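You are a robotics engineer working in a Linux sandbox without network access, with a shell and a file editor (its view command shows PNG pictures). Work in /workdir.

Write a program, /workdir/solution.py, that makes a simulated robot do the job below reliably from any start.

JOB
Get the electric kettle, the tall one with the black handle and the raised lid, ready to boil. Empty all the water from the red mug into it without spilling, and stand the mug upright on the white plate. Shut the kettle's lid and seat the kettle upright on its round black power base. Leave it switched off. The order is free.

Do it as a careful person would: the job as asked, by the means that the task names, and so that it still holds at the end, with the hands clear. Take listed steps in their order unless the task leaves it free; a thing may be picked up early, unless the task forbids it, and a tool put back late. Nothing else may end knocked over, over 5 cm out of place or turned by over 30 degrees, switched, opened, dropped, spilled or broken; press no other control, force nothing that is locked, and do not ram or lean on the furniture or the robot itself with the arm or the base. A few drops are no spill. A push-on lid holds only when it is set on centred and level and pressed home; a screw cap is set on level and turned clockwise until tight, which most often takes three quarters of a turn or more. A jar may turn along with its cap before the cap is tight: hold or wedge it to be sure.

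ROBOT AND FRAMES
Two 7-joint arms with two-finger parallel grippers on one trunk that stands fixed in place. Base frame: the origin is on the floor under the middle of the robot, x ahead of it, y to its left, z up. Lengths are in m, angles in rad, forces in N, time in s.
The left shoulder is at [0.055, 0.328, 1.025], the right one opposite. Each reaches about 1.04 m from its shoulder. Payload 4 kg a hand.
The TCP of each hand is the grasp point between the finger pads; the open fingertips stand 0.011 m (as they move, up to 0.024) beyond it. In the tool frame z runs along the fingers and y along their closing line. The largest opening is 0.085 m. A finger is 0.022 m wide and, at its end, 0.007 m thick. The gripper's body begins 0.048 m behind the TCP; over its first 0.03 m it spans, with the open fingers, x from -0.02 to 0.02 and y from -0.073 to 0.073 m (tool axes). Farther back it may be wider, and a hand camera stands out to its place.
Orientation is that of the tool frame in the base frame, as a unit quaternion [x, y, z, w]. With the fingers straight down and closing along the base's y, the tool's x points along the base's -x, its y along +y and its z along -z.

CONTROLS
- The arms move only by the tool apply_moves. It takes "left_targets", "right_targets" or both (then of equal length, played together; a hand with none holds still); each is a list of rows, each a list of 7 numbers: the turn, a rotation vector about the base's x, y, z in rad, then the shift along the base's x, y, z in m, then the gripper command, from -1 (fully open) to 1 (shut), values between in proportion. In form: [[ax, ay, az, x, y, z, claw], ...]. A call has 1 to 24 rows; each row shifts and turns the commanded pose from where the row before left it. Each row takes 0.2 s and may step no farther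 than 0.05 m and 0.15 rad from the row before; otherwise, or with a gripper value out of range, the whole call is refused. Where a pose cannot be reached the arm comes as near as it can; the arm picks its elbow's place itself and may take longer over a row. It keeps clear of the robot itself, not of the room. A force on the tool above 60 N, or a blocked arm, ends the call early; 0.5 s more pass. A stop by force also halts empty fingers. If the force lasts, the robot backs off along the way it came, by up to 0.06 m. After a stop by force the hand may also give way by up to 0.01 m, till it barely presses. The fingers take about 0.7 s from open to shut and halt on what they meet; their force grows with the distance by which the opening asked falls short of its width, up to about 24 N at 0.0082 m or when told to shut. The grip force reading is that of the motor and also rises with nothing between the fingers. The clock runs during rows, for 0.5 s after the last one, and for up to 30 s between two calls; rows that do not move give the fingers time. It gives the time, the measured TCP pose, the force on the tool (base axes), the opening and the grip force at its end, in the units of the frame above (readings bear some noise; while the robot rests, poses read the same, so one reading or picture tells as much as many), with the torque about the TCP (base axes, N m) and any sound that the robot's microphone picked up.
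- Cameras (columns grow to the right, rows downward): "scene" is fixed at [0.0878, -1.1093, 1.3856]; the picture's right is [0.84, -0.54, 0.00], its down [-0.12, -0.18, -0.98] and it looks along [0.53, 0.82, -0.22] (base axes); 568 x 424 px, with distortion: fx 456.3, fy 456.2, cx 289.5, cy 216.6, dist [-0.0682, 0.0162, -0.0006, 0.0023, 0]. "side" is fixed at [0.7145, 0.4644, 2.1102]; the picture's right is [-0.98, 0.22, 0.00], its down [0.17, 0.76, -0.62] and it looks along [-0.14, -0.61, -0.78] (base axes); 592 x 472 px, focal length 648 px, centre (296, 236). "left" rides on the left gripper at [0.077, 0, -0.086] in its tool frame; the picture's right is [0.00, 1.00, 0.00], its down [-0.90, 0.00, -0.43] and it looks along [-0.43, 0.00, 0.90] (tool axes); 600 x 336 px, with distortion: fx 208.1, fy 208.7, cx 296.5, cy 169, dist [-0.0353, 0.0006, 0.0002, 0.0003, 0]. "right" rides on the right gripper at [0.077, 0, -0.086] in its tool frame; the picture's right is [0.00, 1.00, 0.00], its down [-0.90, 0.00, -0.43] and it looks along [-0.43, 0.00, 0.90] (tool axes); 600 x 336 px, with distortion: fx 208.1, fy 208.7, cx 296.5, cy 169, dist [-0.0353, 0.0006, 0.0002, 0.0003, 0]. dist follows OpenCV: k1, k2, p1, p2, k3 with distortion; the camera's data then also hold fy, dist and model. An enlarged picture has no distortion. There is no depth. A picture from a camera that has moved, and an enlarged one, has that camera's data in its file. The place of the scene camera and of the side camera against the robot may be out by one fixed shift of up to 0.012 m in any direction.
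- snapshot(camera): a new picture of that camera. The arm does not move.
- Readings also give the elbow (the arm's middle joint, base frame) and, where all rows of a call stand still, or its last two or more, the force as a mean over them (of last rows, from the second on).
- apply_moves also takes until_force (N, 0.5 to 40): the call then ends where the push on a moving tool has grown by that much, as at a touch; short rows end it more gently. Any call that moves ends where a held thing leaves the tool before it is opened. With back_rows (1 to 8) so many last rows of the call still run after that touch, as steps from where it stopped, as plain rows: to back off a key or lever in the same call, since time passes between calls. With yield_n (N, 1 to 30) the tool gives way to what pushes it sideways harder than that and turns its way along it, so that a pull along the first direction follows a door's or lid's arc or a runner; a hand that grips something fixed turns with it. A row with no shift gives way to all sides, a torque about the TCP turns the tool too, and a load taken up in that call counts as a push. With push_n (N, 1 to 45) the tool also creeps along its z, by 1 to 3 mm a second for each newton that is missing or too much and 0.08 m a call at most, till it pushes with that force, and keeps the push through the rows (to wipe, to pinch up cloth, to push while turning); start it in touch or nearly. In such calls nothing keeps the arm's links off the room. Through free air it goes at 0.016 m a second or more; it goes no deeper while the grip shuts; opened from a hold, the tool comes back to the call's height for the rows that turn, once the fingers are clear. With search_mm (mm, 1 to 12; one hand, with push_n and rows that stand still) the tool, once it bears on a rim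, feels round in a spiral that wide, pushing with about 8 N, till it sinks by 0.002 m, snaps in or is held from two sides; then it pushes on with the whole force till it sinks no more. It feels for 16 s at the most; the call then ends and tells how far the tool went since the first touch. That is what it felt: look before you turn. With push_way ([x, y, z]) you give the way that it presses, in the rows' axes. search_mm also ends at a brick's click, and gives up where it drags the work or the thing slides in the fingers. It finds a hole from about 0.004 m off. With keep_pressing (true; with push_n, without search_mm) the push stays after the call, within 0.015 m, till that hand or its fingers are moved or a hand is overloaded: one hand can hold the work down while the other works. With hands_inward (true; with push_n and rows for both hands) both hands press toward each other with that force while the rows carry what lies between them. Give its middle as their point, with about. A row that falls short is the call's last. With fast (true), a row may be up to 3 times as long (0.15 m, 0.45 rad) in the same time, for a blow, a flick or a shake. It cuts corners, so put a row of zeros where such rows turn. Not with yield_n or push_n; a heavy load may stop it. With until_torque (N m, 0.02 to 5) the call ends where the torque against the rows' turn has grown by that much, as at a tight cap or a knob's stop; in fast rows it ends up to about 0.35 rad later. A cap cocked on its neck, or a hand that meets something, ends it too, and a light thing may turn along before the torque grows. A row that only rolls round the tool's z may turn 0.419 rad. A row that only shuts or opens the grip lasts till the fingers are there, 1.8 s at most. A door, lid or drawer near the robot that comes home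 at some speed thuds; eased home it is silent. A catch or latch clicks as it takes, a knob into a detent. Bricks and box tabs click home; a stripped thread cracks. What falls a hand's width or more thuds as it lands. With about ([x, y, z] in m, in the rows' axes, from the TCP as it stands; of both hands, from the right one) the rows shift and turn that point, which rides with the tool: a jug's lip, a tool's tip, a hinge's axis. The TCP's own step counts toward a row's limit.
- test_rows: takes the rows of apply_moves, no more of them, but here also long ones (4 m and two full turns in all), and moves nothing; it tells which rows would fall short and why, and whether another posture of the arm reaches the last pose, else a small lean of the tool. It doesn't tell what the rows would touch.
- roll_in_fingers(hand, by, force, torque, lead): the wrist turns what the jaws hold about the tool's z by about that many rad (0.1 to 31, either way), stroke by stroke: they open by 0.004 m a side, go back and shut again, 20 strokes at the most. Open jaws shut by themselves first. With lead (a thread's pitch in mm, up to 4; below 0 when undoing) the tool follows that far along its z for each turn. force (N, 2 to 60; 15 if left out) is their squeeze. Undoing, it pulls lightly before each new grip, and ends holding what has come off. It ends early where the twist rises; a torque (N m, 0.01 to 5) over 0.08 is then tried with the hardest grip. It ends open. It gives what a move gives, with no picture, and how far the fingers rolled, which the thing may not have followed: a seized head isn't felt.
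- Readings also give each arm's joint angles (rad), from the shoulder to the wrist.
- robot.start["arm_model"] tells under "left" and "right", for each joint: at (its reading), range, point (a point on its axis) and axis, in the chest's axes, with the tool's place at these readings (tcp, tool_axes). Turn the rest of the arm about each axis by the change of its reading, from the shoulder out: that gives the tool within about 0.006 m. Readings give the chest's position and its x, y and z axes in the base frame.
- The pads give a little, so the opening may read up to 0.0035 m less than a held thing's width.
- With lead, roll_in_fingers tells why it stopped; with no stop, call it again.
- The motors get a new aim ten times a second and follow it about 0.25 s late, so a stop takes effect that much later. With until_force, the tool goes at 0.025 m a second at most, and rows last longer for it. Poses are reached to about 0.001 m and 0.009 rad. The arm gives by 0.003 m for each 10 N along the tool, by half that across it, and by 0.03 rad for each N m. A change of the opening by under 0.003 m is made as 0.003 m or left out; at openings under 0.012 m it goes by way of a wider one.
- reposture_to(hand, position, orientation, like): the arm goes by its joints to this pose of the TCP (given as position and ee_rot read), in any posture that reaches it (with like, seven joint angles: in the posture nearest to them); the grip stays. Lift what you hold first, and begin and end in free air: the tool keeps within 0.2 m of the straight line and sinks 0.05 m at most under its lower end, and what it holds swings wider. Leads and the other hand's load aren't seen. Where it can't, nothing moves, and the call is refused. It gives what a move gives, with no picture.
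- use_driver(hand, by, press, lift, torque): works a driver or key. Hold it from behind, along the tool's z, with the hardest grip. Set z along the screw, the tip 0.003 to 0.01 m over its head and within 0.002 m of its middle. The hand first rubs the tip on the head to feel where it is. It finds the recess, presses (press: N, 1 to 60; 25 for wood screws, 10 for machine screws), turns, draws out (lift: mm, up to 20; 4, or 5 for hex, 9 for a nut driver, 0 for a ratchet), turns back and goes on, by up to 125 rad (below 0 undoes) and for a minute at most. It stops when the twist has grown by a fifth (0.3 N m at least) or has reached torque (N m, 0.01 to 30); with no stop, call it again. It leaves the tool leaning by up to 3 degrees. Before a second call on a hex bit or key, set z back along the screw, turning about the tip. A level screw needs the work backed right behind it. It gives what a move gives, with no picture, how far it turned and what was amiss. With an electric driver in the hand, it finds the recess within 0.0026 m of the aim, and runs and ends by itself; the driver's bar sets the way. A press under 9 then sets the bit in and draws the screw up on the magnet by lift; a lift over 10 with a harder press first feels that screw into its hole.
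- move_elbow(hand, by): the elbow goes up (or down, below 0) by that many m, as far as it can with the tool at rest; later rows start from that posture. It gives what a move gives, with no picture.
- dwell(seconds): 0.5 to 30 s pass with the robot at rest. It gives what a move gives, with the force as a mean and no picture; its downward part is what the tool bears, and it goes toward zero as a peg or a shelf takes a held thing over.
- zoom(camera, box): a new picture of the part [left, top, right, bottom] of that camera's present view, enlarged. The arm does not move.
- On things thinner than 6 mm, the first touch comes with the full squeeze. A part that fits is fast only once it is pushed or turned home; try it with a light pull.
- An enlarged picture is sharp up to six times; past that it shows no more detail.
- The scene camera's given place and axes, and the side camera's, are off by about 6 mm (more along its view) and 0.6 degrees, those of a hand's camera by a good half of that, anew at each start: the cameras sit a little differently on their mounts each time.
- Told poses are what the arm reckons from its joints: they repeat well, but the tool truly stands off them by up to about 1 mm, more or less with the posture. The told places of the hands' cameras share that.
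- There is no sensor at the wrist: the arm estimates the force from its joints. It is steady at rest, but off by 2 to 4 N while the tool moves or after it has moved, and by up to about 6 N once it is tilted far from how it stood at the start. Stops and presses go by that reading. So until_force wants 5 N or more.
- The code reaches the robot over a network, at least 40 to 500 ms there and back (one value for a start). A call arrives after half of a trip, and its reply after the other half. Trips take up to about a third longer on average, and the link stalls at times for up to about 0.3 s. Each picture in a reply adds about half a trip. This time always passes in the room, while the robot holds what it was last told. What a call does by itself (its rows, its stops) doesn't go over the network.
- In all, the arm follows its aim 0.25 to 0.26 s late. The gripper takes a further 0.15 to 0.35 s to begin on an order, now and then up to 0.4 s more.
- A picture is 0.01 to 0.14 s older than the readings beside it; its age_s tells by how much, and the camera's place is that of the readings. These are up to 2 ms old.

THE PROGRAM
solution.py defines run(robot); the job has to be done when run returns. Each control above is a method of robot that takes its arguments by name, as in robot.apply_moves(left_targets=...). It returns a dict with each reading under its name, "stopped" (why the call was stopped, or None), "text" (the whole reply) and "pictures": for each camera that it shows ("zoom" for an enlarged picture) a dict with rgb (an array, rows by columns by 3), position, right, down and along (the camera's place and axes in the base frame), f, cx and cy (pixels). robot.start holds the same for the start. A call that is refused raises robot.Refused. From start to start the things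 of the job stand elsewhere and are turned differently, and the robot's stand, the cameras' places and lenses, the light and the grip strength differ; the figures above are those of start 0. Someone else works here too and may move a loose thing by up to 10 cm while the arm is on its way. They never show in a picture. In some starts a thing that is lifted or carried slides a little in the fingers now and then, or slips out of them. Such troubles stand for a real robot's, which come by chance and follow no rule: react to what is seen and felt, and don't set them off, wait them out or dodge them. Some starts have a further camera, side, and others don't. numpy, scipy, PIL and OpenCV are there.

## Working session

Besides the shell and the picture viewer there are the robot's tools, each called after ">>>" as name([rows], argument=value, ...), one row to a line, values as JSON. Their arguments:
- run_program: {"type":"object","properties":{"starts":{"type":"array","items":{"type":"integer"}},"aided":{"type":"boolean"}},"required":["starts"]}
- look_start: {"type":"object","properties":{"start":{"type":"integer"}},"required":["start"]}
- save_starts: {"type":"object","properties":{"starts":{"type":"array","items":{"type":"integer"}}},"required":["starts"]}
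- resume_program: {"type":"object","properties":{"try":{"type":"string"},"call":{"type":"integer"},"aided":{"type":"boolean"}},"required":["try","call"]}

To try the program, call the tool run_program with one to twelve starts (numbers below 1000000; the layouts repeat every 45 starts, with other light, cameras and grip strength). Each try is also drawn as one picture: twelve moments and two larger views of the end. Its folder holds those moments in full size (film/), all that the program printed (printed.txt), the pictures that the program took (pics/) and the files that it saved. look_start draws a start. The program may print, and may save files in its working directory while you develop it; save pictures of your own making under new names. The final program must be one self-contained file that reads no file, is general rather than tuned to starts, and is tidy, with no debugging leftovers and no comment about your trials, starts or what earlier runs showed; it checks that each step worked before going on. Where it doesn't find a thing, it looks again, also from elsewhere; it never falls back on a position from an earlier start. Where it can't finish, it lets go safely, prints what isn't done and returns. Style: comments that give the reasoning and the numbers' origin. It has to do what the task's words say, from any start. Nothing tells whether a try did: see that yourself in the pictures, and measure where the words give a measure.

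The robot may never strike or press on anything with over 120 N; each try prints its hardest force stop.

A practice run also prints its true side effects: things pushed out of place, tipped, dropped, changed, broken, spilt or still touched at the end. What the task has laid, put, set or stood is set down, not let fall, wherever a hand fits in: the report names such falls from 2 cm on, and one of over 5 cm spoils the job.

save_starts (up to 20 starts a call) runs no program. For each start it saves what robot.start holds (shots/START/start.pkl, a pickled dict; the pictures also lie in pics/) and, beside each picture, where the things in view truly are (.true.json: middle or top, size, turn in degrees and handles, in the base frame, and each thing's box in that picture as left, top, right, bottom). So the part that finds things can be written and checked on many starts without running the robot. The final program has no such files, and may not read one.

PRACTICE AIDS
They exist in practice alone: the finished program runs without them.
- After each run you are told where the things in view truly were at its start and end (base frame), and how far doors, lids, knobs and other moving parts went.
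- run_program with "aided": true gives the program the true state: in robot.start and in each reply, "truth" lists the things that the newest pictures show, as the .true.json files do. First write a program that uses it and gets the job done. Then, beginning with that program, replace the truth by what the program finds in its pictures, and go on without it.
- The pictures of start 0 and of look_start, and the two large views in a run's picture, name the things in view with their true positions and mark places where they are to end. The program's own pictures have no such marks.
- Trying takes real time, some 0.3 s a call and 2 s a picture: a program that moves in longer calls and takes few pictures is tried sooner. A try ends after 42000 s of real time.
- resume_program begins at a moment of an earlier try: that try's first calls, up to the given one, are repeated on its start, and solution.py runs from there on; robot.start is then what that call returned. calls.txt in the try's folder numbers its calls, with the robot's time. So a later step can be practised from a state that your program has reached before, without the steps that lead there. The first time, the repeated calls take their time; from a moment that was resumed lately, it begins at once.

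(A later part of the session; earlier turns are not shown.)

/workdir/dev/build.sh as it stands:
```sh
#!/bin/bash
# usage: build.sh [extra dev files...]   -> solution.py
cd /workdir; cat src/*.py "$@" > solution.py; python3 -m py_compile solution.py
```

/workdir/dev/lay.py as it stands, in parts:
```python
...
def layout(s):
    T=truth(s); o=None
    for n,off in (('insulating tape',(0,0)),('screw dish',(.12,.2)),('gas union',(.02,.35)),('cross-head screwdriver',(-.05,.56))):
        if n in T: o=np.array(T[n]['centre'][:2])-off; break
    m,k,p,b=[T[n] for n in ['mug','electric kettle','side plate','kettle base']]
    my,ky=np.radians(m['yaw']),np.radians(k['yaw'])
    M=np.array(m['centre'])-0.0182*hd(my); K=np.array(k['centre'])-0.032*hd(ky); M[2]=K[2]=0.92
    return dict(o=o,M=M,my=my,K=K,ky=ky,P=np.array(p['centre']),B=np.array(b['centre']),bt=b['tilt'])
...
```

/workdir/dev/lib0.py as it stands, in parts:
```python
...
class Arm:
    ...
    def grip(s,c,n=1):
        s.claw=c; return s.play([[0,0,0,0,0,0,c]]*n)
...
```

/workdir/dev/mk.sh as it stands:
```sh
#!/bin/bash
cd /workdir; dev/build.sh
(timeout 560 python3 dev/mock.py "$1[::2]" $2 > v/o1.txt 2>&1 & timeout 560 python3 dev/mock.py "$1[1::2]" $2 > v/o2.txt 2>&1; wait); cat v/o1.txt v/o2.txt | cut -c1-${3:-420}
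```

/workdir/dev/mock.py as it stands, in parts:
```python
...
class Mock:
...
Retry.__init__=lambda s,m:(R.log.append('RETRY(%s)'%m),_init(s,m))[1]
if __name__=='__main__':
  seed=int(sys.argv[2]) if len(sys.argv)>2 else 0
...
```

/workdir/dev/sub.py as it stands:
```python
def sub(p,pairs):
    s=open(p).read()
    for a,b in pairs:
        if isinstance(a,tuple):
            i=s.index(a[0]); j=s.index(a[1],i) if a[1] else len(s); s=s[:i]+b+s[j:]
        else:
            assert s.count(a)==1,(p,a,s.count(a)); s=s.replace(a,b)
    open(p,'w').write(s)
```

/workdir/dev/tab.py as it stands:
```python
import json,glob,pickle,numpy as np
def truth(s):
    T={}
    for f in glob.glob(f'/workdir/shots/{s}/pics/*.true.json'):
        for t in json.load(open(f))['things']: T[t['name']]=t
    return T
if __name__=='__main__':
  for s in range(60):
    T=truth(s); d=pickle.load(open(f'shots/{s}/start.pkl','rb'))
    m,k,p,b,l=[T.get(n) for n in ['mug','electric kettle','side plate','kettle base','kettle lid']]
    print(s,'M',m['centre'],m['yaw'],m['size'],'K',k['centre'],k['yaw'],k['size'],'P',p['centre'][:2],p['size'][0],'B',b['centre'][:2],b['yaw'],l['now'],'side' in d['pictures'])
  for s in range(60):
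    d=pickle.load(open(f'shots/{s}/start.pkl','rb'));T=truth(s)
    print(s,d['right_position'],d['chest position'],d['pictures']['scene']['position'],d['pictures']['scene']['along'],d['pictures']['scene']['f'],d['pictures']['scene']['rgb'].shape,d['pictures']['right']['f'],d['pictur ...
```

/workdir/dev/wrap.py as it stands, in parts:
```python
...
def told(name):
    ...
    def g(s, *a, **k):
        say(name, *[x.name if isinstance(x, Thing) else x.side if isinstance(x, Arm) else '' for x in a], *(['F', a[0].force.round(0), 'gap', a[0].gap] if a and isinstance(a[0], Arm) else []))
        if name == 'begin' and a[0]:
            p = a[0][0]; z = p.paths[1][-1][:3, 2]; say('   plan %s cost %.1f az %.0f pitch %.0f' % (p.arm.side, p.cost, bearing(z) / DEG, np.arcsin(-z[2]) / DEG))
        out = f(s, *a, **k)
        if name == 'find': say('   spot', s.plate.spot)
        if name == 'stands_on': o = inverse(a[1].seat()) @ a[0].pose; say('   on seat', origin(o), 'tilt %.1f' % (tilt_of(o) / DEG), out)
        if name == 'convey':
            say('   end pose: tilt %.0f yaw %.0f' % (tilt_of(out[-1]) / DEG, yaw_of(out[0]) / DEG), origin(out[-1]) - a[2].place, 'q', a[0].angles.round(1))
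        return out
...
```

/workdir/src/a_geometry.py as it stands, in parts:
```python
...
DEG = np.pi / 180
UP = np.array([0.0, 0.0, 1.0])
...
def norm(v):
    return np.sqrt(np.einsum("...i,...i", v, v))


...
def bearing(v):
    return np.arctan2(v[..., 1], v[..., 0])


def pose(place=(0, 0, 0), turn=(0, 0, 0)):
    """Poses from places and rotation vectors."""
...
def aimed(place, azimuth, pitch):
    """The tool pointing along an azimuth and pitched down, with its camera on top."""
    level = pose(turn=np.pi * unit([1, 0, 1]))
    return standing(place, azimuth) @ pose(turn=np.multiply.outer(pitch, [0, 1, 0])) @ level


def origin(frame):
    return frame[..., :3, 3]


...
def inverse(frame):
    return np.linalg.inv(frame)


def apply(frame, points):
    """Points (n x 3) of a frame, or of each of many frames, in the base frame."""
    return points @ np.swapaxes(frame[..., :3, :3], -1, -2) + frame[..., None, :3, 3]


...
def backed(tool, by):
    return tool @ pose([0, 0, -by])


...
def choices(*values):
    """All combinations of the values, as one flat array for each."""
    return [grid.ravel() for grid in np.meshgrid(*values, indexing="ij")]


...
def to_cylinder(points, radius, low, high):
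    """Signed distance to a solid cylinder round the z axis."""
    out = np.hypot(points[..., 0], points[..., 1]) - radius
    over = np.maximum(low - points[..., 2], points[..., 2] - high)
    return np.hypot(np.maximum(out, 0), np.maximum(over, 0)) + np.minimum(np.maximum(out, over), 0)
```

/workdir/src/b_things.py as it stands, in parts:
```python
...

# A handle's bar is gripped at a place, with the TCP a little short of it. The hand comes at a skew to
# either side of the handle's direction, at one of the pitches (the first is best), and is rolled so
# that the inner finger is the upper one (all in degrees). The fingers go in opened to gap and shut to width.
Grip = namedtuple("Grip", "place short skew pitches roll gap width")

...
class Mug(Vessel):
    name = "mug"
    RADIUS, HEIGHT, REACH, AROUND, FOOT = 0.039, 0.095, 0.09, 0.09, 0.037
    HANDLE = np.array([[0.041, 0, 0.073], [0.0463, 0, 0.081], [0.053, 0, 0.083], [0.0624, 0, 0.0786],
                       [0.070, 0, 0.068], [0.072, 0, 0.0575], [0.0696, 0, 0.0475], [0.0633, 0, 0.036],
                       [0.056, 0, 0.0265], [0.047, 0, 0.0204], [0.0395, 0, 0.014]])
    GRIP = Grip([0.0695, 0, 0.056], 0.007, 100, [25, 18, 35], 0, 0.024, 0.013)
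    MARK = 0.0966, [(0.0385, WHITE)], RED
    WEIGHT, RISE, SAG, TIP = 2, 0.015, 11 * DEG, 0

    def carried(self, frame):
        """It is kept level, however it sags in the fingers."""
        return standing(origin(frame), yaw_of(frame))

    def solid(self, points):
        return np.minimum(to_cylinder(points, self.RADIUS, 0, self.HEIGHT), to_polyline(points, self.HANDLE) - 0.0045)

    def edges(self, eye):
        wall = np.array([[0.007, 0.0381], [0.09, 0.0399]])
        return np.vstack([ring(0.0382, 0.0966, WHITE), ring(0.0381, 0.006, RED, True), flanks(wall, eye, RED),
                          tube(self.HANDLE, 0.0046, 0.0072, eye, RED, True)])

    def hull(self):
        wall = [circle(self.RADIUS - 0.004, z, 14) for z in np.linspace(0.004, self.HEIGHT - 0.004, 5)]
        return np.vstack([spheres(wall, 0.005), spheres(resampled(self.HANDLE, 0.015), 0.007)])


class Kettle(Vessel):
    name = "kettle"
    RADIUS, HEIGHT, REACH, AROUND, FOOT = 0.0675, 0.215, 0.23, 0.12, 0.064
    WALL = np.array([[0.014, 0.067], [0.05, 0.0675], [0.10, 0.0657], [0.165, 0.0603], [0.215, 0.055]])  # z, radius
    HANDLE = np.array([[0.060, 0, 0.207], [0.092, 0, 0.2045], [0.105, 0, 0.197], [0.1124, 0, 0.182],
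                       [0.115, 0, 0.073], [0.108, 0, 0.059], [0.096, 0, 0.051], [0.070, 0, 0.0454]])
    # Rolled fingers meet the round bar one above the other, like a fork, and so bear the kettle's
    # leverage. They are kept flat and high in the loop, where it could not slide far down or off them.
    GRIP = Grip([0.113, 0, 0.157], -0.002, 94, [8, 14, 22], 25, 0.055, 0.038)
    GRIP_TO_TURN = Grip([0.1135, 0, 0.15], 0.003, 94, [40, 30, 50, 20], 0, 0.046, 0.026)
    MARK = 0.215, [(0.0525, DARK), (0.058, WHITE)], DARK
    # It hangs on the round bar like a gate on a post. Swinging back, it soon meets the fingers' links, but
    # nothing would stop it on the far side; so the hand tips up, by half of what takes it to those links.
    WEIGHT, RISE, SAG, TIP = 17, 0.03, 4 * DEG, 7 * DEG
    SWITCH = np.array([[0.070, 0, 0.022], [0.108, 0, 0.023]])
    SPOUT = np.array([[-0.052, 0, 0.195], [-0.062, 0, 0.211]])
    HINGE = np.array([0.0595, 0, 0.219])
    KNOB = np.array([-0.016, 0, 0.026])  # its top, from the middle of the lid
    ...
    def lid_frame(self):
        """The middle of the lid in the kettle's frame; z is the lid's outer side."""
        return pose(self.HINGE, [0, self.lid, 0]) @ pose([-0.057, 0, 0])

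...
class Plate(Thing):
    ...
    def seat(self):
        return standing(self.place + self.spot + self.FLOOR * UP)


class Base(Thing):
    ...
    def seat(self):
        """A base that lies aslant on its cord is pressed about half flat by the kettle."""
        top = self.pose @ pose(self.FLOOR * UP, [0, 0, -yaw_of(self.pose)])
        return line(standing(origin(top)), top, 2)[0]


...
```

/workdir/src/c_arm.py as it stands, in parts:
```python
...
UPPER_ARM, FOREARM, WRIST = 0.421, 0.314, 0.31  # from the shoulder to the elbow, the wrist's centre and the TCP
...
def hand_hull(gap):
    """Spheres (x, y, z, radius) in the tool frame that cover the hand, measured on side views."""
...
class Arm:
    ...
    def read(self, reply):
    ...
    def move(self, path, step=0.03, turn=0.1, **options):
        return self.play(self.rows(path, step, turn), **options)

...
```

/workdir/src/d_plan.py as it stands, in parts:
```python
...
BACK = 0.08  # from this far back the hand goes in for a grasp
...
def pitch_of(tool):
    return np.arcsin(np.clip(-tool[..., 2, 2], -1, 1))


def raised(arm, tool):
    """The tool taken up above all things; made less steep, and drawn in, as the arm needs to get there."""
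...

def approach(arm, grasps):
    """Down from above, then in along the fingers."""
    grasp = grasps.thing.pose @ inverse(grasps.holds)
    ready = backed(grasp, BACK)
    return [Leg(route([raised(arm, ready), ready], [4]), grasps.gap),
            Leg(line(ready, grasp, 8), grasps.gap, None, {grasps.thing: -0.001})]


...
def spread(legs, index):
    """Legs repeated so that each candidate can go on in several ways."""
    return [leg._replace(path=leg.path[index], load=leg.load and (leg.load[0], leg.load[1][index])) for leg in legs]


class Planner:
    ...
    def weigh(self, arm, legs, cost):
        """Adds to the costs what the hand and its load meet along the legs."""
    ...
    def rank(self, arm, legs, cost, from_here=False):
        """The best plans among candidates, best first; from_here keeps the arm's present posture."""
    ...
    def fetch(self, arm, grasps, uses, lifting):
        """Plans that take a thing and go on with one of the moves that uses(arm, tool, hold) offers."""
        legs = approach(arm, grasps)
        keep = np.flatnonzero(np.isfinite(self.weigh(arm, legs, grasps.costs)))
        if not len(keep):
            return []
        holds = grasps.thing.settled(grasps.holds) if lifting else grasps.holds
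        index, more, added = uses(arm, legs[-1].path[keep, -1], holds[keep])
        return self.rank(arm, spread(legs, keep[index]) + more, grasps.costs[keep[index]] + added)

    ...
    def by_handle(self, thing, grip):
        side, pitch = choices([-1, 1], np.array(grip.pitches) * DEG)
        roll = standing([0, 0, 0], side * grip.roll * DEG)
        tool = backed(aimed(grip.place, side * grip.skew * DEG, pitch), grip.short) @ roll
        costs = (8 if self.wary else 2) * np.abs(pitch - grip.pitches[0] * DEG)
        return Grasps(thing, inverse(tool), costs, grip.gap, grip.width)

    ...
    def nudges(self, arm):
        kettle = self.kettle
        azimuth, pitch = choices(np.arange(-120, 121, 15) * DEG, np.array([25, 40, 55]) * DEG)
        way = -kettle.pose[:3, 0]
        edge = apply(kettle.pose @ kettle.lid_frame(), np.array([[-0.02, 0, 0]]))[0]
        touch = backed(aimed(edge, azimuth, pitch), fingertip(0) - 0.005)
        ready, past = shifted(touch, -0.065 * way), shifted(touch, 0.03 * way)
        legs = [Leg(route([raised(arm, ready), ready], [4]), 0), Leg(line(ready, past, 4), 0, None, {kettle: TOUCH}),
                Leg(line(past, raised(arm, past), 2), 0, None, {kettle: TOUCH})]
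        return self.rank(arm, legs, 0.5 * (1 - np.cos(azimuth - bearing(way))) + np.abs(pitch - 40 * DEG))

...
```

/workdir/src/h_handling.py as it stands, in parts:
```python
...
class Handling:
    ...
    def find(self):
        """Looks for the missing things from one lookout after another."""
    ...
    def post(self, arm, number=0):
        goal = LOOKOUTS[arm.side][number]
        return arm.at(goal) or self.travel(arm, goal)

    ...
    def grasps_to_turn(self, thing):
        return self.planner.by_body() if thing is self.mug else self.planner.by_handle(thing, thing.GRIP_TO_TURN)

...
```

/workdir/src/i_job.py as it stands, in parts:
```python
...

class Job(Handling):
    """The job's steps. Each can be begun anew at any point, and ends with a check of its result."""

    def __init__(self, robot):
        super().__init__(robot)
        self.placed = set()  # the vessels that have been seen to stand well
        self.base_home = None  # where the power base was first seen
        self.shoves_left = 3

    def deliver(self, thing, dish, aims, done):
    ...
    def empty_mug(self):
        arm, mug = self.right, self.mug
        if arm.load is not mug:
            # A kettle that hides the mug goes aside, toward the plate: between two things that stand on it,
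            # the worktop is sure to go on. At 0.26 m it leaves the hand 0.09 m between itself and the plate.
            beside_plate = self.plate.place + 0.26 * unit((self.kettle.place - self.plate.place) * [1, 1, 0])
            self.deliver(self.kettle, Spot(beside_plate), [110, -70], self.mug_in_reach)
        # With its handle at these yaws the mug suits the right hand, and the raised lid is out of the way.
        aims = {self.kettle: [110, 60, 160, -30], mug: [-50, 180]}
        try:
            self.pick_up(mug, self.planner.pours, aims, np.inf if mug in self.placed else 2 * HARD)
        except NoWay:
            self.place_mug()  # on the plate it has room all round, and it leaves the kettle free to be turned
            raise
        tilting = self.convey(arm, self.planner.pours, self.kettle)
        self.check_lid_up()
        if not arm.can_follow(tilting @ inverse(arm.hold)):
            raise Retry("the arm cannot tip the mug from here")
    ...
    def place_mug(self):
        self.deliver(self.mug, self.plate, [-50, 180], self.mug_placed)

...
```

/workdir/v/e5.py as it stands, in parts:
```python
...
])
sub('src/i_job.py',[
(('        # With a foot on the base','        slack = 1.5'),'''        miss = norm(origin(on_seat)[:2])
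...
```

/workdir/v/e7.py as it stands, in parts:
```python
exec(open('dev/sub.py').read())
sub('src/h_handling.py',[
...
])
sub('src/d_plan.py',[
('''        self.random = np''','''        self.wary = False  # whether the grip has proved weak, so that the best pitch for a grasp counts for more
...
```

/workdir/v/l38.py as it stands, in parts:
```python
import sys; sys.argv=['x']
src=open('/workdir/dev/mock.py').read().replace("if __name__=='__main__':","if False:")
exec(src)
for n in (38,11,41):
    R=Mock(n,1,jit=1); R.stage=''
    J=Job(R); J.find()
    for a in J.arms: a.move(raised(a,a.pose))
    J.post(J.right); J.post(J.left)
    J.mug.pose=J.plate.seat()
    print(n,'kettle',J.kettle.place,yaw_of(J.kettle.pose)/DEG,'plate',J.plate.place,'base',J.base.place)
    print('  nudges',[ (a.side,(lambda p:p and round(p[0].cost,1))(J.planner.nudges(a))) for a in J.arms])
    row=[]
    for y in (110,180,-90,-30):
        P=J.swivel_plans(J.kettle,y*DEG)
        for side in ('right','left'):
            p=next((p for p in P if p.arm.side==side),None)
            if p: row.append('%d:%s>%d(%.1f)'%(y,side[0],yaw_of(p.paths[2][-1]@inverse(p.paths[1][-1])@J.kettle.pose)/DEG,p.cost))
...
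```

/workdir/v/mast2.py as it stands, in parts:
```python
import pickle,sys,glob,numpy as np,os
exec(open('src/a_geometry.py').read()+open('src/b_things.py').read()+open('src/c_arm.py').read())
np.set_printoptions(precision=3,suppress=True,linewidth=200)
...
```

```bash
cd /workdir && python3 - <<'E'
import sys; sys.path.insert(0,'dev')
from lay import layout
import numpy as np,os
np.set_printoptions(precision=3,suppress=True)
for s in sorted(int(x) for x in os.listdir('shots') if x.isdigit()):
    if s>=45:
        a,b=layout(s%45),layout(s)
        print(s,s%45,'dM',(b['M']-a['M'])[:2],'dK',(b['K']-a['K'])[:2],'dP',(b['P']-a['P'])[:2],'dB',(b['B']-a['B'])[:2],'dy %.0f %.0f'%(np.degrees(b['my']-a['my']),np.degrees(b['ky']-a['ky'])))
E
```

```text
45 0 dM [0. 0.] dK [0. 0.] dP [0. 0.] dB [0. 0.] dy 0 0
46 1 dM [0. 0.] dK [0. 0.] dP [0. 0.] dB [-0.011  0.014] dy 0 0
47 2 dM [0. 0.] dK [0. 0.] dP [0. 0.] dB [-0.001 -0.006] dy 0 0
48 3 dM [0. 0.] dK [0. 0.] dP [0. 0.] dB [0. 0.] dy 0 0
49 4 dM [0. 0.] dK [0. 0.] dP [0. 0.] dB [0. 0.] dy 0 0
50 5 dM [0. 0.] dK [0. 0.] dP [0. 0.] dB [0. 0.] dy 0 0
51 6 dM [0. 0.] dK [0. 0.] dP [0. 0.] dB [0. 0.] dy 0 0
52 7 dM [0. 0.] dK [0. 0.] dP [0. 0.] dB [ 0.003 -0.007] dy 0 0
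53 8 dM [0. 0.] dK [0. 0.] dP [0. 0.] dB [0. 0.] dy 0 0
54 9 dM [0. 0.] dK [0. 0.] dP [0. 0.] dB [0. 0.] dy 0 0
55 10 dM [0. 0.] dK [0. 0.] dP [0. 0.] dB [0. 0.] dy 0 0
56 11 dM [0. 0.] dK [0. 0.] dP [0. 0.] dB [0. 0.] dy 0 0
57 12 dM [0. 0.] dK [0. 0.] dP [0. 0.] dB [0. 0.] dy 0 0
58 13 dM [0. 0.] dK [0. 0.] dP [0. 0.] dB [0. 0.] dy 0 0
59 14 dM [0. 0.] dK [0. 0.] dP [0. 0.] dB [0. 0.] dy 0 0
60 15 dM [0. 0.] dK [0. 0.] dP [0. 0.] dB [0.002 0.   ] dy 0 0
63 18 dM [0. 0.] dK [0. 0.] dP [0. 0.] dB [-0.001 -0.001] dy 0 0
65 20 dM [0. 0.] dK [0. 0.] dP [0. 0.] dB [0.003 0.   ] dy 0 0
68 23 dM [0. 0.] dK [0. 0.] dP [0. 0.] dB [0.006 0.005] dy 0 0
73 28 dM [0. 0.] dK [0. 0.] dP [0. 0.] dB [ 0.002 -0.001] dy 0 0
76 31 dM [0. 0.] dK [0. 0.] dP [0. 0.] dB [-0.002 -0.002] dy 0 0
81 36 dM [0. 0.] dK [0. 0.] dP [0. 0.] dB [ 0.009 -0.009] dy 0 0
83 38 dM [0. 0.] dK [0. 0.] dP [0. 0.] dB [0.007 0.018] dy 0 0
84 39 dM [0. 0.] dK [0. 0.] dP [0. 0.] dB [0. 0.] dy 0 0
91 1 dM [0. 0.] dK [0. 0.] dP [0. 0.] dB [ 0.004 -0.003] dy 0 0
97 7 dM [0. 0.] dK [0. 0.] dP [0. 0.] dB [ 0.001 -0.004] dy 0 0
103 13 dM [0. 0.] dK [0. 0.] dP [0. 0.] dB [0. 0.] dy 0 0
105 15 dM [0. 0.] dK [0. 0.] dP [0. 0.] dB [0. 0.] dy 0 0
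113 23 dM [0. 0.] dK [0. 0.] dP [0. 0.] dB [ 0.003 -0.001] dy 0 0
126 36 dM [0. 0.] dK [0. 0.] dP [-0.001  0.001] dB [0.001 0.008] dy 0 0
128 38 dM [0. 0.] dK [0. 0.] dP [0. 0.] dB [-0.007  0.   ] dy 0 0
129 39 dM [0. 0.] dK [0. 0.] dP [0. 0.] dB [0.002 0.   ] dy 0 0
142 7 dM [0. 0.] dK [0. 0.] dP [0. 0.] dB [-0.004 -0.005] dy 0 0
158 23 dM [0. 0.] dK [0. 0.] dP [0. 0.] dB [0.    0.007] dy 0 0
173 38 dM [0. 0.] dK [0. 0.] dP [0. 0.] dB [0.009 0.004] dy 0 0
```

```bash
cd /workdir && python3 - <<'E'
exec(open('dev/sub.py').read())
sub('src/b_things.py',[
("""# A handle's bar is gripped at a place, with the TCP a little short of it. The hand comes at a skew to
# either side of the handle's direction, at one of the pitches (the first is best), and is rolled so
# that the inner finger is the upper one (all in degrees). The fingers go in opened to gap and shut to width.
Grip = namedtuple("Grip", "place short skew pitches roll gap width")""",
"""# A handle's bar is gripped at a place, with the TCP a little short of it. The hand comes at one of the skews
# to either side of the handle's direction, at one of the pitches (the first of each is best), and is rolled so
# that the inner finger is the upper one (all in degrees). The fingers go in opened to gap and shut to width.
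Grip = namedtuple("Grip", "place short skews pitches roll gap width")"""),
("0.007, 100, [25, 18, 35]","0.007, [100], [25, 18, 35]"),
("-0.002, 94, [8, 14, 22]","-0.002, [94], [8, 14, 22]"),
("""    GRIP_TO_TURN = Grip([0.1135, 0, 0.15], 0.003, 94, [40, 30, 50, 20], 0, 0.046, 0.026)""",
"""    # The smaller skews leave the knuckle little room, but reach a handle that points away from the robot.
    GRIP_TO_TURN = Grip([0.1135, 0, 0.15], 0.003, [94, 86, 79], [40, 30, 50, 20], 0, 0.046, 0.026)""")])
sub('src/d_plan.py',[
("""        side, pitch = choices([-1, 1], np.array(grip.pitches) * DEG)
""","""        side, skew, pitch = choices([-1, 1], np.array(grip.skews) * DEG, np.array(grip.pitches) * DEG)
"""),
("side * grip.skew * DEG, pitch)","side * skew, pitch)"),
("""        costs = (8 if self.wary else 2) * np.abs(pitch - grip.pitches[0] * DEG)
""","""        costs = (8 if self.wary else 2) * np.abs(pitch - pitch[0]) + 20 * np.abs(skew - skew[0])
""")])
E
grep -n "skew" src/*.py dev/mock.py | grep -v "^src/d_plan.py.*shove" | cut -c1-150; timeout 550 python3 v/l38.py
python3 - <<'E'
exec(open('/workdir/src/a_geometry.py').read()+open('/workdir/src/b_things.py').read()+open('/workdir/src/c_arm.py').read())
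k=Kettle();k.pose=np.eye(4)
for gap in (0.046,0.042):
  for short in (0.003,0.008):
    for skew in (94,86,79,74):
        row=[]
        for pitch in (20,30,40,50):
            tool=backed(aimed([0.1135,0,0.15],skew*DEG,pitch*DEG),short); h=hand_hull(gap); best=1
            for b in np.linspace(0,0.08,17):
                c=apply(backed(tool,b),h[:,:3]); best=min(best,(to_cylinder(c,np.interp(c[:,2],*k.WALL.T),0,k.HEIGHT)-h[:,3]).min())
            row.append('%.1f'%(best*1000))
        print(gap,short,skew,row)
E
```

```text
src/b_things.py:74:# A handle's bar is gripped at a place, with the TCP a little short of it. The hand comes at one of the skews
src/b_things.py:77:Grip = namedtuple("Grip", "place short skews pitches roll gap width")
src/b_things.py:142:    # The smaller skews leave the knuckle little room, but reach a handle that points away from the robot.
src/d_plan.py:221:        side, skew, pitch = choices([-1, 1], np.array(grip.skews) * DEG, np.array(grip.pitches) * DEG)
src/d_plan.py:223:        tool = backed(aimed(grip.place, side * skew, pitch), grip.short) @ roll
src/d_plan.py:224:        costs = (8 if self.wary else 2) * np.abs(pitch - pitch[0]) + 20 * np.abs(skew - skew[0])
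src/d_plan.py:326:        skew, pitch = choices(np.arange(-45, 46, 15) * DEG, np.array([45, 55, 65]) * DEG)
src/d_plan.py:328:        past = backed(aimed(rim, bearing(way) + skew, pitch), fingertip(0))
src/d_plan.py:332:        return self.rank(arm, legs, np.abs(skew) + np.abs(pitch - 55 * DEG))
src/g_eyes.py:147:        for height, skew, pitch in product([0.165, 0.19], range(120, 241, 20), range(-45, 16, 15)):
src/g_eyes.py:148:            kettle.pose = arm.pose @ inverse(aimed([0.113, 0, height], skew * DEG, pitch * DEG))
38 kettle [ 0.593 -0.007  0.92 ] 3.661736754710915 plate [ 0.614 -0.582  0.92 ] base [ 0.721 -0.26   0.92 ]
  nudges [('right', []), ('left', [])]
  
   deliver []
11 kettle [ 0.659 -0.021  0.92 ] -8.264160985338457 plate [ 0.551 -0.467  0.92 ] base [ 0.839 -0.335  0.92 ]
  nudges [('right', []), ('left', [])]
   110:r>-150(11.4) 180:r>-150(7.7) -90:r>-90(5.1) -30:r>-30(4.9)
   deliver []
41 kettle [0.669 0.018 0.92 ] 2.3796181356523065 plate [ 0.654 -0.366  0.92 ] base [ 0.937 -0.309  0.92 ]
  nudges [('right', []), ('left', [])]
  
   deliver []
0.046 0.003 94 ['10.6', '9.7', '8.5', '7.3']
0.046 0.003 86 ['5.0', '4.6', '3.8', '1.9']
0.046 0.003 79 ['-0.4', '-1.3', '-2.2', '-4.6']
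0.046 0.003 74 ['-5.7', '-5.9', '-7.5', '-9.5']
0.046 0.008 94 ['13.0', '11.8', '10.3', '8.7']
0.046 0.008 86 ['6.5', '6.0', '5.3', '3.3']
0.046 0.008 79 ['1.2', '0.5', '-0.9', '-3.0']
0.046 0.008 74 ['-4.1', '-4.7', '-5.7', '-8.4']
0.042 0.003 94 ['12.2', '11.3', '10.2', '9.0']
0.042 0.003 86 ['6.8', '6.5', '4.9', '3.0']
0.042 0.003 79 ['0.6', '-0.2', '-1.1', '-4.1']
0.042 0.003 74 ['-4.6', '-4.8', '-7.1', '-9.0']
0.042 0.008 94 ['14.5', '13.4', '12.0', '10.5']
0.042 0.008 86 ['8.3', '7.8', '6.8', '4.4']
0.042 0.008 79 ['2.6', '1.5', '0.2', '-2.6']
0.042 0.008 74 ['-3.1', '-3.6', '-5.3', '-7.9']
```

```bash
cd /workdir && cat > v/l38b.py <<'E'
import sys; sys.argv=['x']
src=open('/workdir/dev/mock.py').read().replace("if __name__=='__main__':","if False:")
exec(src)
for n in (38,41):
    R=Mock(n,1,jit=1); R.stage=''
    J=Job(R); J.find()
    for a in J.arms: a.move(raised(a,a.pose))
    J.post(J.right); J.post(J.left)
    J.mug.pose=J.plate.seat(); P=J.planner
    g=J.grasps_to_turn(J.kettle)
    for arm in J.arms:
        legs=approach(arm,g); w=P.weigh(arm,legs,g.costs)
        tool=legs[1].path[:,-1]
        for i in range(len(w)):
            sp=[norm(origin(backed(l.path[i],WRIST))-arm.chain.shoulder).max() for l in legs]
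            if max(sp)<0.75:
                r=P.rank(arm,spread(legs,np.array([i])),g.costs[[i]])
                print(n,arm.side,'az %.0f pitch %.0f'%(bearing(tool[i,:3,2])/DEG,pitch_of(tool[i])/DEG),'span',np.round(sp,3),[round(P.weigh(arm,[l],np.zeros(len(w)))[i],1) for l in legs],'rank',r and round(r[0].cost,1))
E
timeout 550 python3 v/l38b.py
```

```text
38 right az 98 pitch 40 span [0.744 0.741] [np.float64(inf), np.float64(inf)] rank []
38 right az 98 pitch 30 span [0.727 0.725] [np.float64(inf), np.float64(0.1)] rank []
38 right az 98 pitch 20 span [0.714 0.711] [np.float64(inf), np.float64(0.3)] rank []
38 right az 90 pitch 40 span [0.705 0.703] [np.float64(inf), np.float64(0.0)] rank []
38 right az 90 pitch 30 span [0.683 0.681] [np.float64(inf), np.float64(0.0)] rank []
38 right az 90 pitch 50 span [0.731 0.728] [np.float64(inf), np.float64(inf)] rank []
38 right az 90 pitch 20 span [0.664 0.663] [np.float64(inf), np.float64(0.0)] rank []
38 right az 83 pitch 40 span [0.672 0.671] [np.float64(inf), np.float64(inf)] rank []
38 right az 83 pitch 30 span [0.66  0.643] [np.float64(inf), np.float64(inf)] rank []
38 right az 83 pitch 50 span [0.704 0.702] [np.float64(inf), np.float64(inf)] rank []
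38 right az 83 pitch 20 span [0.66  0.623] [np.float64(inf), np.float64(0.0)] rank []
38 left az -90 pitch 40 span [0.718 0.716] [np.float64(inf), np.float64(2.0)] rank []
38 left az -90 pitch 30 span [0.696 0.694] [np.float64(inf), np.float64(2.8)] rank []
38 left az -90 pitch 50 span [0.743 0.74 ] [np.float64(inf), np.float64(inf)] rank []
38 left az -90 pitch 20 span [0.678 0.677] [np.float64(inf), np.float64(3.7)] rank []
38 left az -82 pitch 40 span [0.68  0.679] [np.float64(inf), np.float64(1.8)] rank []
38 left az -82 pitch 30 span [0.66  0.651] [np.float64(inf), np.float64(2.5)] rank []
38 left az -82 pitch 50 span [0.712 0.71 ] [np.float64(inf), np.float64(1.1)] rank []
38 left az -82 pitch 20 span [0.66  0.632] [np.float64(inf), np.float64(3.7)] rank []
38 left az -75 pitch 40 span [0.66  0.648] [np.float64(inf), np.float64(inf)] rank []
38 left az -75 pitch 30 span [0.66 0.62] [np.float64(inf), np.float64(inf)] rank []
38 left az -75 pitch 50 span [0.687 0.685] [np.float64(inf), np.float64(inf)] rank []
38 left az -75 pitch 20 span [0.66  0.598] [np.float64(inf), np.float64(3.4)] rank []
41 right az 88 pitch 20 span [0.739 0.738] [np.float64(inf), np.float64(inf)] rank []
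41 right az 81 pitch 40 span [0.746 0.745] [np.float64(inf), np.float64(inf)] rank []
41 right az 81 pitch 30 span [0.718 0.721] [np.float64(inf), np.float64(inf)] rank []
41 right az 81 pitch 20 span [0.695 0.703] [np.float64(inf), np.float64(0.0)] rank []
41 left az -84 pitch 40 span [0.745 0.744] [np.float64(inf), np.float64(inf)] rank []
41 left az -84 pitch 30 span [0.721 0.72 ] [np.float64(inf), np.float64(2.6)] rank []
41 left az -84 pitch 20 span [0.702 0.701] [np.float64(inf), np.float64(3.7)] rank []
41 left az -77 pitch 40 span [0.712 0.711] [np.float64(2.2), np.float64(inf)] rank []
41 left az -77 pitch 30 span [0.683 0.686] [np.float64(inf), np.float64(inf)] rank []
41 left az -77 pitch 50 span [0.746 0.744] [np.float64(inf), np.float64(inf)] rank []
41 left az -77 pitch 20 span [0.66  0.666] [np.float64(inf), np.float64(3.6)] rank []
```

```bash
cd /workdir && python3 - <<'E'
exec(open('dev/sub.py').read())
sub('src/a_geometry.py',[("    return tool @ pose([0, 0, -by])","    return tool @ pose(np.multiply.outer(by, -UP))")])
sub('src/d_plan.py',[
("def approach(arm, grasps):","def approach(arm, grasps, back):"),
("""    grasp = grasps.thing.pose @ inverse(grasps.holds)
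    ready = backed(grasp, BACK)""","""    grasp = grasps.thing.pose @ inverse(grasps.holds)
    ready = backed(grasp, back)"""),
("""        legs = approach(arm, grasps)
""","""        cramped = np.isinf(self.weigh(arm, approach(arm, grasps, BACK), grasps.costs))
        legs = approach(arm, grasps, BACK + 0.05 * cramped)  # farther back, the hand comes down clear of the raised lid
"""),
("""        azimuth, pitch = choices(np.arange(-120, 121, 15) * DEG, np.array([25, 40, 55]) * DEG)
        way = -kettle.pose[:3, 0]
        edge = apply(kettle.pose @ kettle.lid_frame(), np.array([[-0.02, 0, 0]]))[0]
""","""        azimuth, pitch, aside = choices(np.arange(-120, 121, 15) * DEG, np.array([25, 40, 55]) * DEG, [0, -0.03, 0.03])
        way = -kettle.pose[:3, 0]
        edge = apply(kettle.pose @ kettle.lid_frame(), np.outer(aside, [0, 1, 0]) - [0.02, 0, 0])
"""),
("""        return self.rank(arm, legs, 0.5 * (1 - np.cos(azimuth - bearing(way))) + np.abs(pitch - 40 * DEG))""",
"""        cost = 0.5 * (1 - np.cos(azimuth - bearing(way))) + np.abs(pitch - 40 * DEG) + 40 * np.abs(aside)
        return self.rank(arm, legs, cost)""")])
E
timeout 550 python3 v/l38.py; dev/mk.sh "[38,11,41,37]" 1 700
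```

```text
38 kettle [ 0.593 -0.007  0.92 ] 3.661736754710915 plate [ 0.614 -0.582  0.92 ] base [ 0.721 -0.26   0.92 ]
  nudges [('right', np.float64(2.5)), ('left', np.float64(2.4))]
   110:l>110(7.3) 180:r>-130(8.3) 180:l>119(10.5) -90:r>-90(4.9) -30:r>-29(4.1)
   deliver []
11 kettle [ 0.659 -0.021  0.92 ] -8.264160985338457 plate [ 0.551 -0.467  0.92 ] base [ 0.839 -0.335  0.92 ]
  nudges [('right', np.float64(2.6)), ('left', [])]
   110:r>-149(10.8) 180:r>-150(7.2) -90:r>-90(4.1) -30:r>-30(3.8)
   deliver 19.377891110921446
41 kettle [0.669 0.018 0.92 ] 2.3796181356523065 plate [ 0.654 -0.366  0.92 ] base [ 0.937 -0.309  0.92 ]
  nudges [('right', []), ('left', np.float64(3.5))]
   110:l>90(14.1) 180:r>-140(12.4) 180:l>140(16.2) -90:r>-90(8.2) -30:r>-29(7.4)
   deliver []
38 ok  m-147 k3 t392+50 rep5 d0.66 tq0.93 ez1.28 r:mug -147>-179 c3.1 g2.3 g1.3 c2.4 c0.2 l:ket 3>80 c0.8 g0.2  
41 ok  m105 k2 t344+26 rep4 d0.88 tq1.06 ez1.20 c2.0 g1.1 g0.6 c3.5 c0.3 r:ket 2>-70 c2.5 g2.0  
11 ok  m111 k-8 t363+52 rep3 d0.77 tq0.91 ez1.20 r:mug 111>179 c2.8 g2.0 g2.6 c2.6 c0.2 r:ket -8>-69 c1.8 g1.0  
37 ok  m-26 k45 t594+113 rep4 d0.84 tq0.97 ez1.19 c1.5 g0.5 c- RETRY(no way found for the arm) c- RETRY(no way found for the arm) c- RETRY(no way found for the arm) c- RETRY(no way found for the arm) c- RETRY(no way found for the arm) c- RETRY(no way found for the arm) c- RETRY(no way found for the arm) c- RETRY(no way found for the arm) c- RETRY(no way found for the arm) r:mug -26>-100 r:mug -100>-170 c8.8 g7.9 c2.2 g2.0 g1.1 c1.1 c0.2 c2.6 g1.5  
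```

```bash
cd /workdir && python3 - <<'E'
exec(open('dev/sub.py').read())
sub('src/i_job.py',[
("""        # With its handle at these yaws the mug suits the right hand, and the raised lid is out of the way.
        aims = {self.kettle: [110, 60, 160, -30], mug: [-50, 180]}
""","""        aims = {self.kettle: [110, 60, 160, -30], mug: MUG_AIMS}  # at these yaws the raised lid is out of the way
"""),
("self.deliver(self.mug, self.plate, [-50, 180], self.mug_placed)","self.deliver(self.mug, self.plate, MUG_AIMS, self.mug_placed)"),
("""class Job(Handling):""","""MUG_AIMS = [-50, 180, -110]  # the yaws (in degrees) at which the mug's handle suits the right hand


class Job(Handling):""")])
E
cat > dev/mkall.sh <<'E'
#!/bin/bash
# usage: mkall.sh "seeds"
cd /workdir; dev/build.sh
for s in $1; do
(python3 dev/mock.py "range(0,45)[::2]" $s > v/o1.txt 2>&1 & python3 dev/mock.py "range(0,45)[1::2]" $s > v/o2.txt 2>&1; wait); cat v/o1.txt v/o2.txt > v/all$s.txt
echo "seed $s ok: $(grep -c ' ok ' v/all$s.txt)"; grep "BAD\|RETRY\|{\|FALL\|SPILL\|Error" v/all$s.txt | sed 's/\(c- RETRY(no way found for the arm) \)\{2,\}/...NOWAYS.../' | cut -c1-300
done
E
chmod +x dev/mkall.sh; dev/mkall.sh "0 2"
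```

```text
Still running in the background as job /tmp/bash_jobs.1000/e8f21db892e4 (pid 14322).
```

```bash
cd /workdir; cat /tmp/bash_jobs.1000/e8f21db892e4/stdout; ls /tmp/bash_jobs.1000/e8f21db892e4/; wc -l v/o1.txt v/o2.txt; ps aux | grep mock.py | grep -v grep | cut -c1-150
```

```text
seed 0 ok: 45
 8 ok  m-138 k5 t494+114 rep7 d0.86 tq1.02 ez1.14 r:mug -138>-49 c4.9 g2.2 g- RETRY(no way found to carry it on) c2.9 g2.6 c2.0 c0.6 l:ket 5>70 r:ket 70>-180 c3.0 g1.8  
37 ok  m94 k96 t460+45 rep6 d0.84 tq1.00 ez1.26 c2.1 g0.9 r:ket 59>159 c2.3 g1.7 g- RETRY(no way found to carry it on) c7.4 g6.5 c0.7 c0.2 c2.3 g0.7  
seed 2 ok: 45
 6 ok  m126 k-20 t341+44 rep4 d0.76 tq0.93 ez1.23 MOVED plate r:mug 126>179 c3.0 g1.9 g2.6 RETRY(the plate has moved) g2.8 c1.4 c0.2 c2.3 g1.2  
 8 ok  m28 k71 t396+63 rep4 d0.82 tq1.04 ez1.22 r:mug 28>-49 c3.4 MOVED power base g1.2 g- RETRY(no way found to carry it on) c3.2 g2.8 c1.3 c0.6 c4.3 g2.9  
16 ok  m-98 k-151 t377+61 rep3 d0.76 tq0.78 ez1.26 l:ket -151>-180 r:mug -98>-50 c2.7 MOVED mug RETRY(the mug has moved) c2.6 g1.6 g0.6 c0.5 c0.2 c1.6 g0.4  
18 ok  m-134 k44 t346+33 rep5 d0.78 tq0.89 ez1.22 c1.8 MOVED plate g1.3 g0.8 RETRY(the plate has moved) g1.0 c0.9 c0.4 l:ket 44>80 c2.8 g0.9  
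20 ok  m-146 k-124 t397+57 rep6 d0.71 tq0.90 ez1.31 l:ket -124>169 MOVED kettle r:mug -146>-49 c2.5 RETRY(the kettle has moved) c2.0 g1.2 g1.6 c0.6 c0.2 c2.0 g0.6  
22 ok  m32 k152 t345+25 rep3 d0.84 tq0.96 ez1.28 MOVED kettle r:mug 32>-49 c2.5 RETRY(the kettle has moved) c2.4 g1.9 g0.6 c0.4 c0.4 c1.7 g0.6  
28 ok  m79 k56 t445+53 rep5 d0.86 tq1.05 ez1.05 c1.8 g3.1 MOVED plate RETRY(the arm fell short) g- RETRY(no way found to carry it on) c2.2 g2.5 g3.3 c0.8 c0.2 l:ket 56>140 c2.5 g1.7 {'mug-kettle@convey': -6, 'mug-kettle@put_back': -7, 'hand-mug@back_out': -20} 
30 ok  m80 k-4 t389+34 rep4 d0.83 tq0.96 ez1.20 MOVED kettle r:mug 80>180 c1.7 RETRY(the kettle has moved) c1.4 g0.9 g0.5 c2.8 c0.4 r:ket -4>-69 c1.7 g0.4  
32 ok  m-49 k-81 t372+65 rep3 d0.75 tq0.98 ez1.26 MOVED plate r:ket -81>-9 r:mug -49>-170 c4.6 g1.3 g1.7 RETRY(the plate has moved) g1.8 c1.3 c0.2 c4.5 g2.6  
36 ok  m-108 k172 t309+19 rep4 d0.78 tq0.94 ez1.30 c3.0 g2.1 g0.5 c0.4 MOVED kettle RETRY(the kettle has moved) c0.4 c0.6 c1.9 g1.1  
38 ok  m153 k28 t390+53 rep2 d0.66 tq0.90 ez1.31 MOVED kettle RETRY(the kettle has moved) r:mug 153>-50 c1.3 g0.7 g1.0 c1.1 c0.2 l:ket 28>79 c0.3 g0.0  
40 ok  m-23 k158 t397+76 rep4 d0.83 tq0.96 ez1.26 c3.3 g- MOVED kettle RETRY(no way found to carry it on) l:mug -23>-50 c2.4 g1.7 g0.6 c0.3 c0.4 c1.5 g1.0  
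42 ok  m46 k175 t346+53 rep4 d0.74 tq0.92 ez1.33 r:mug 46>-50 c2.6 g1.9 MOVED kettle SPILL 0.035 28 RETRY(the kettle has moved) g1.2 g2.0 c0.7 c0.4 c2.3 g1.1  
 5 ok  m63 k-19 t355+60 rep3 d0.88 tq1.04 ez1.20 MOVED kettle r:mug 63>179 c1.6 RETRY(the kettle has moved) c1.5 g1.0 g1.6 c1.4 c0.3 c5.7 g1.9  
 9 ok  m-75 k-74 t349+50 rep4 d0.74 tq0.90 ez1.26 r:mug -75>179 c3.5 MOVED plate g3.1 g7.8 RETRY(the plate has moved) g2.0 c0.4 c0.2 c2.0 g1.0  
11 ok  m-141 k68 t417+54 rep5 d0.77 tq0.84 ez1.10 c2.1 MOVED plate g1.3 RETRY(the arm fell short) g- RETRY(no way found to carry it on) c3.3 g1.6 g0.5 c0.7 c0.2 r:ket 68>180 c1.1 g0.4 {'hand-mug@back_out': -8} 
13 ok  m-39 k-18 t350+48 rep3 d0.65 tq0.83 ez1.24 MOVED kettle r:mug -39>-179 c2.8 RETRY(the kettle has moved) c2.2 g1.3 g2.0 c1.2 c0.2 c1.7 g0.8  
15 ok  m-119 k-43 t340+51 rep4 d0.70 tq0.90 ez1.22 MOVED kettle r:mug -119>-179 c3.9 RETRY(the kettle has moved) c3.8 g2.8 g3.9 c0.8 c0.2 c1.5 g0.3  
17 ok  m69 k-137 t342+47 rep4 d0.80 tq0.95 ez1.28 r:ket -137>-30 c1.8 MOVED kettle g1.0 RETRY(the kettle has moved) g0.9 g0.7 c1.2 c0.2 c3.0 g1.6  
19 ok  m63 k-120 t405+94 rep4 d0.87 tq1.03 ez1.26 MOVED kettle RETRY(the kettle has moved) r:ket -120>-30 c1.8 g1.1 g0.7 c1.3 c0.2 r:ket -30>-69 c2.4 g1.2  
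21 ok  m158 k-170 t332+63 rep1 d0.88 tq1.06 ez1.18 MOVED plate r:mug 158>-50 c2.6 g1.3 g1.1 RETRY(the plate has moved) g0.4 c0.5 c0.2 c4.2 g4.1  
23 ok  m-89 k-140 t346+75 rep4 d0.75 tq0.78 ez1.27 l:ket -140>-179 c4.2 g2.2 MOVED kettle RETRY(the kettle has moved) g1.3 g0.4 c0.6 c0.2 c1.6 g0.3  
31 ok  m3 k39 t408+47 rep4 d0.84 tq0.98 ez1.16 l:mug 3>-49 c1.4 g0.2 g0.5 MOVED plate RETRY(the plate has moved) g0.2 c1.3 c0.4 l:ket 39>140 c1.9 g1.0  
33 ok  m-98 k-144 t389+88 rep3 d0.76 tq0.86 ez1.27 MOVED mug l:ket -144>-169 RETRY(the mug has moved) l:mug -98>-49 c2.7 g1.5 g1.6 c0.5 c0.2 c1.0 g0.3  
35 ok  m33 k-69 t382+62 rep6 d0.79 tq0.87 ez1.25 MOVED plate r:ket -69>-29 r:mug 33>-180 c2.8 g1.7 g2.2 RETRY(the plate has moved) g2.3 c1.3 c0.5 c2.6 g1.1  
39 ok  m92 k175 t406+165 rep5 d0.70 tq0.95 ez1.03 MOVED mug r:ket 175>80 RETRY(the mug has moved) r:mug 92>-49 c3.4 g2.3 g1.3 c0.5 c0.5 c1.1 g0.5  
pid
rc
stderr
stdout
waiter
  23 v/o1.txt
  22 v/o2.txt
  45 total
```

```bash
cd /workdir; rm -rf old/src_run031; cp -r src old/src_run031; dev/build.sh dev/wrap.py; wc -l solution.py; df -h /workdir | tail -1
```

```text
2151 solution.py
/dev/vda        252G   13G   69G  16% /
```

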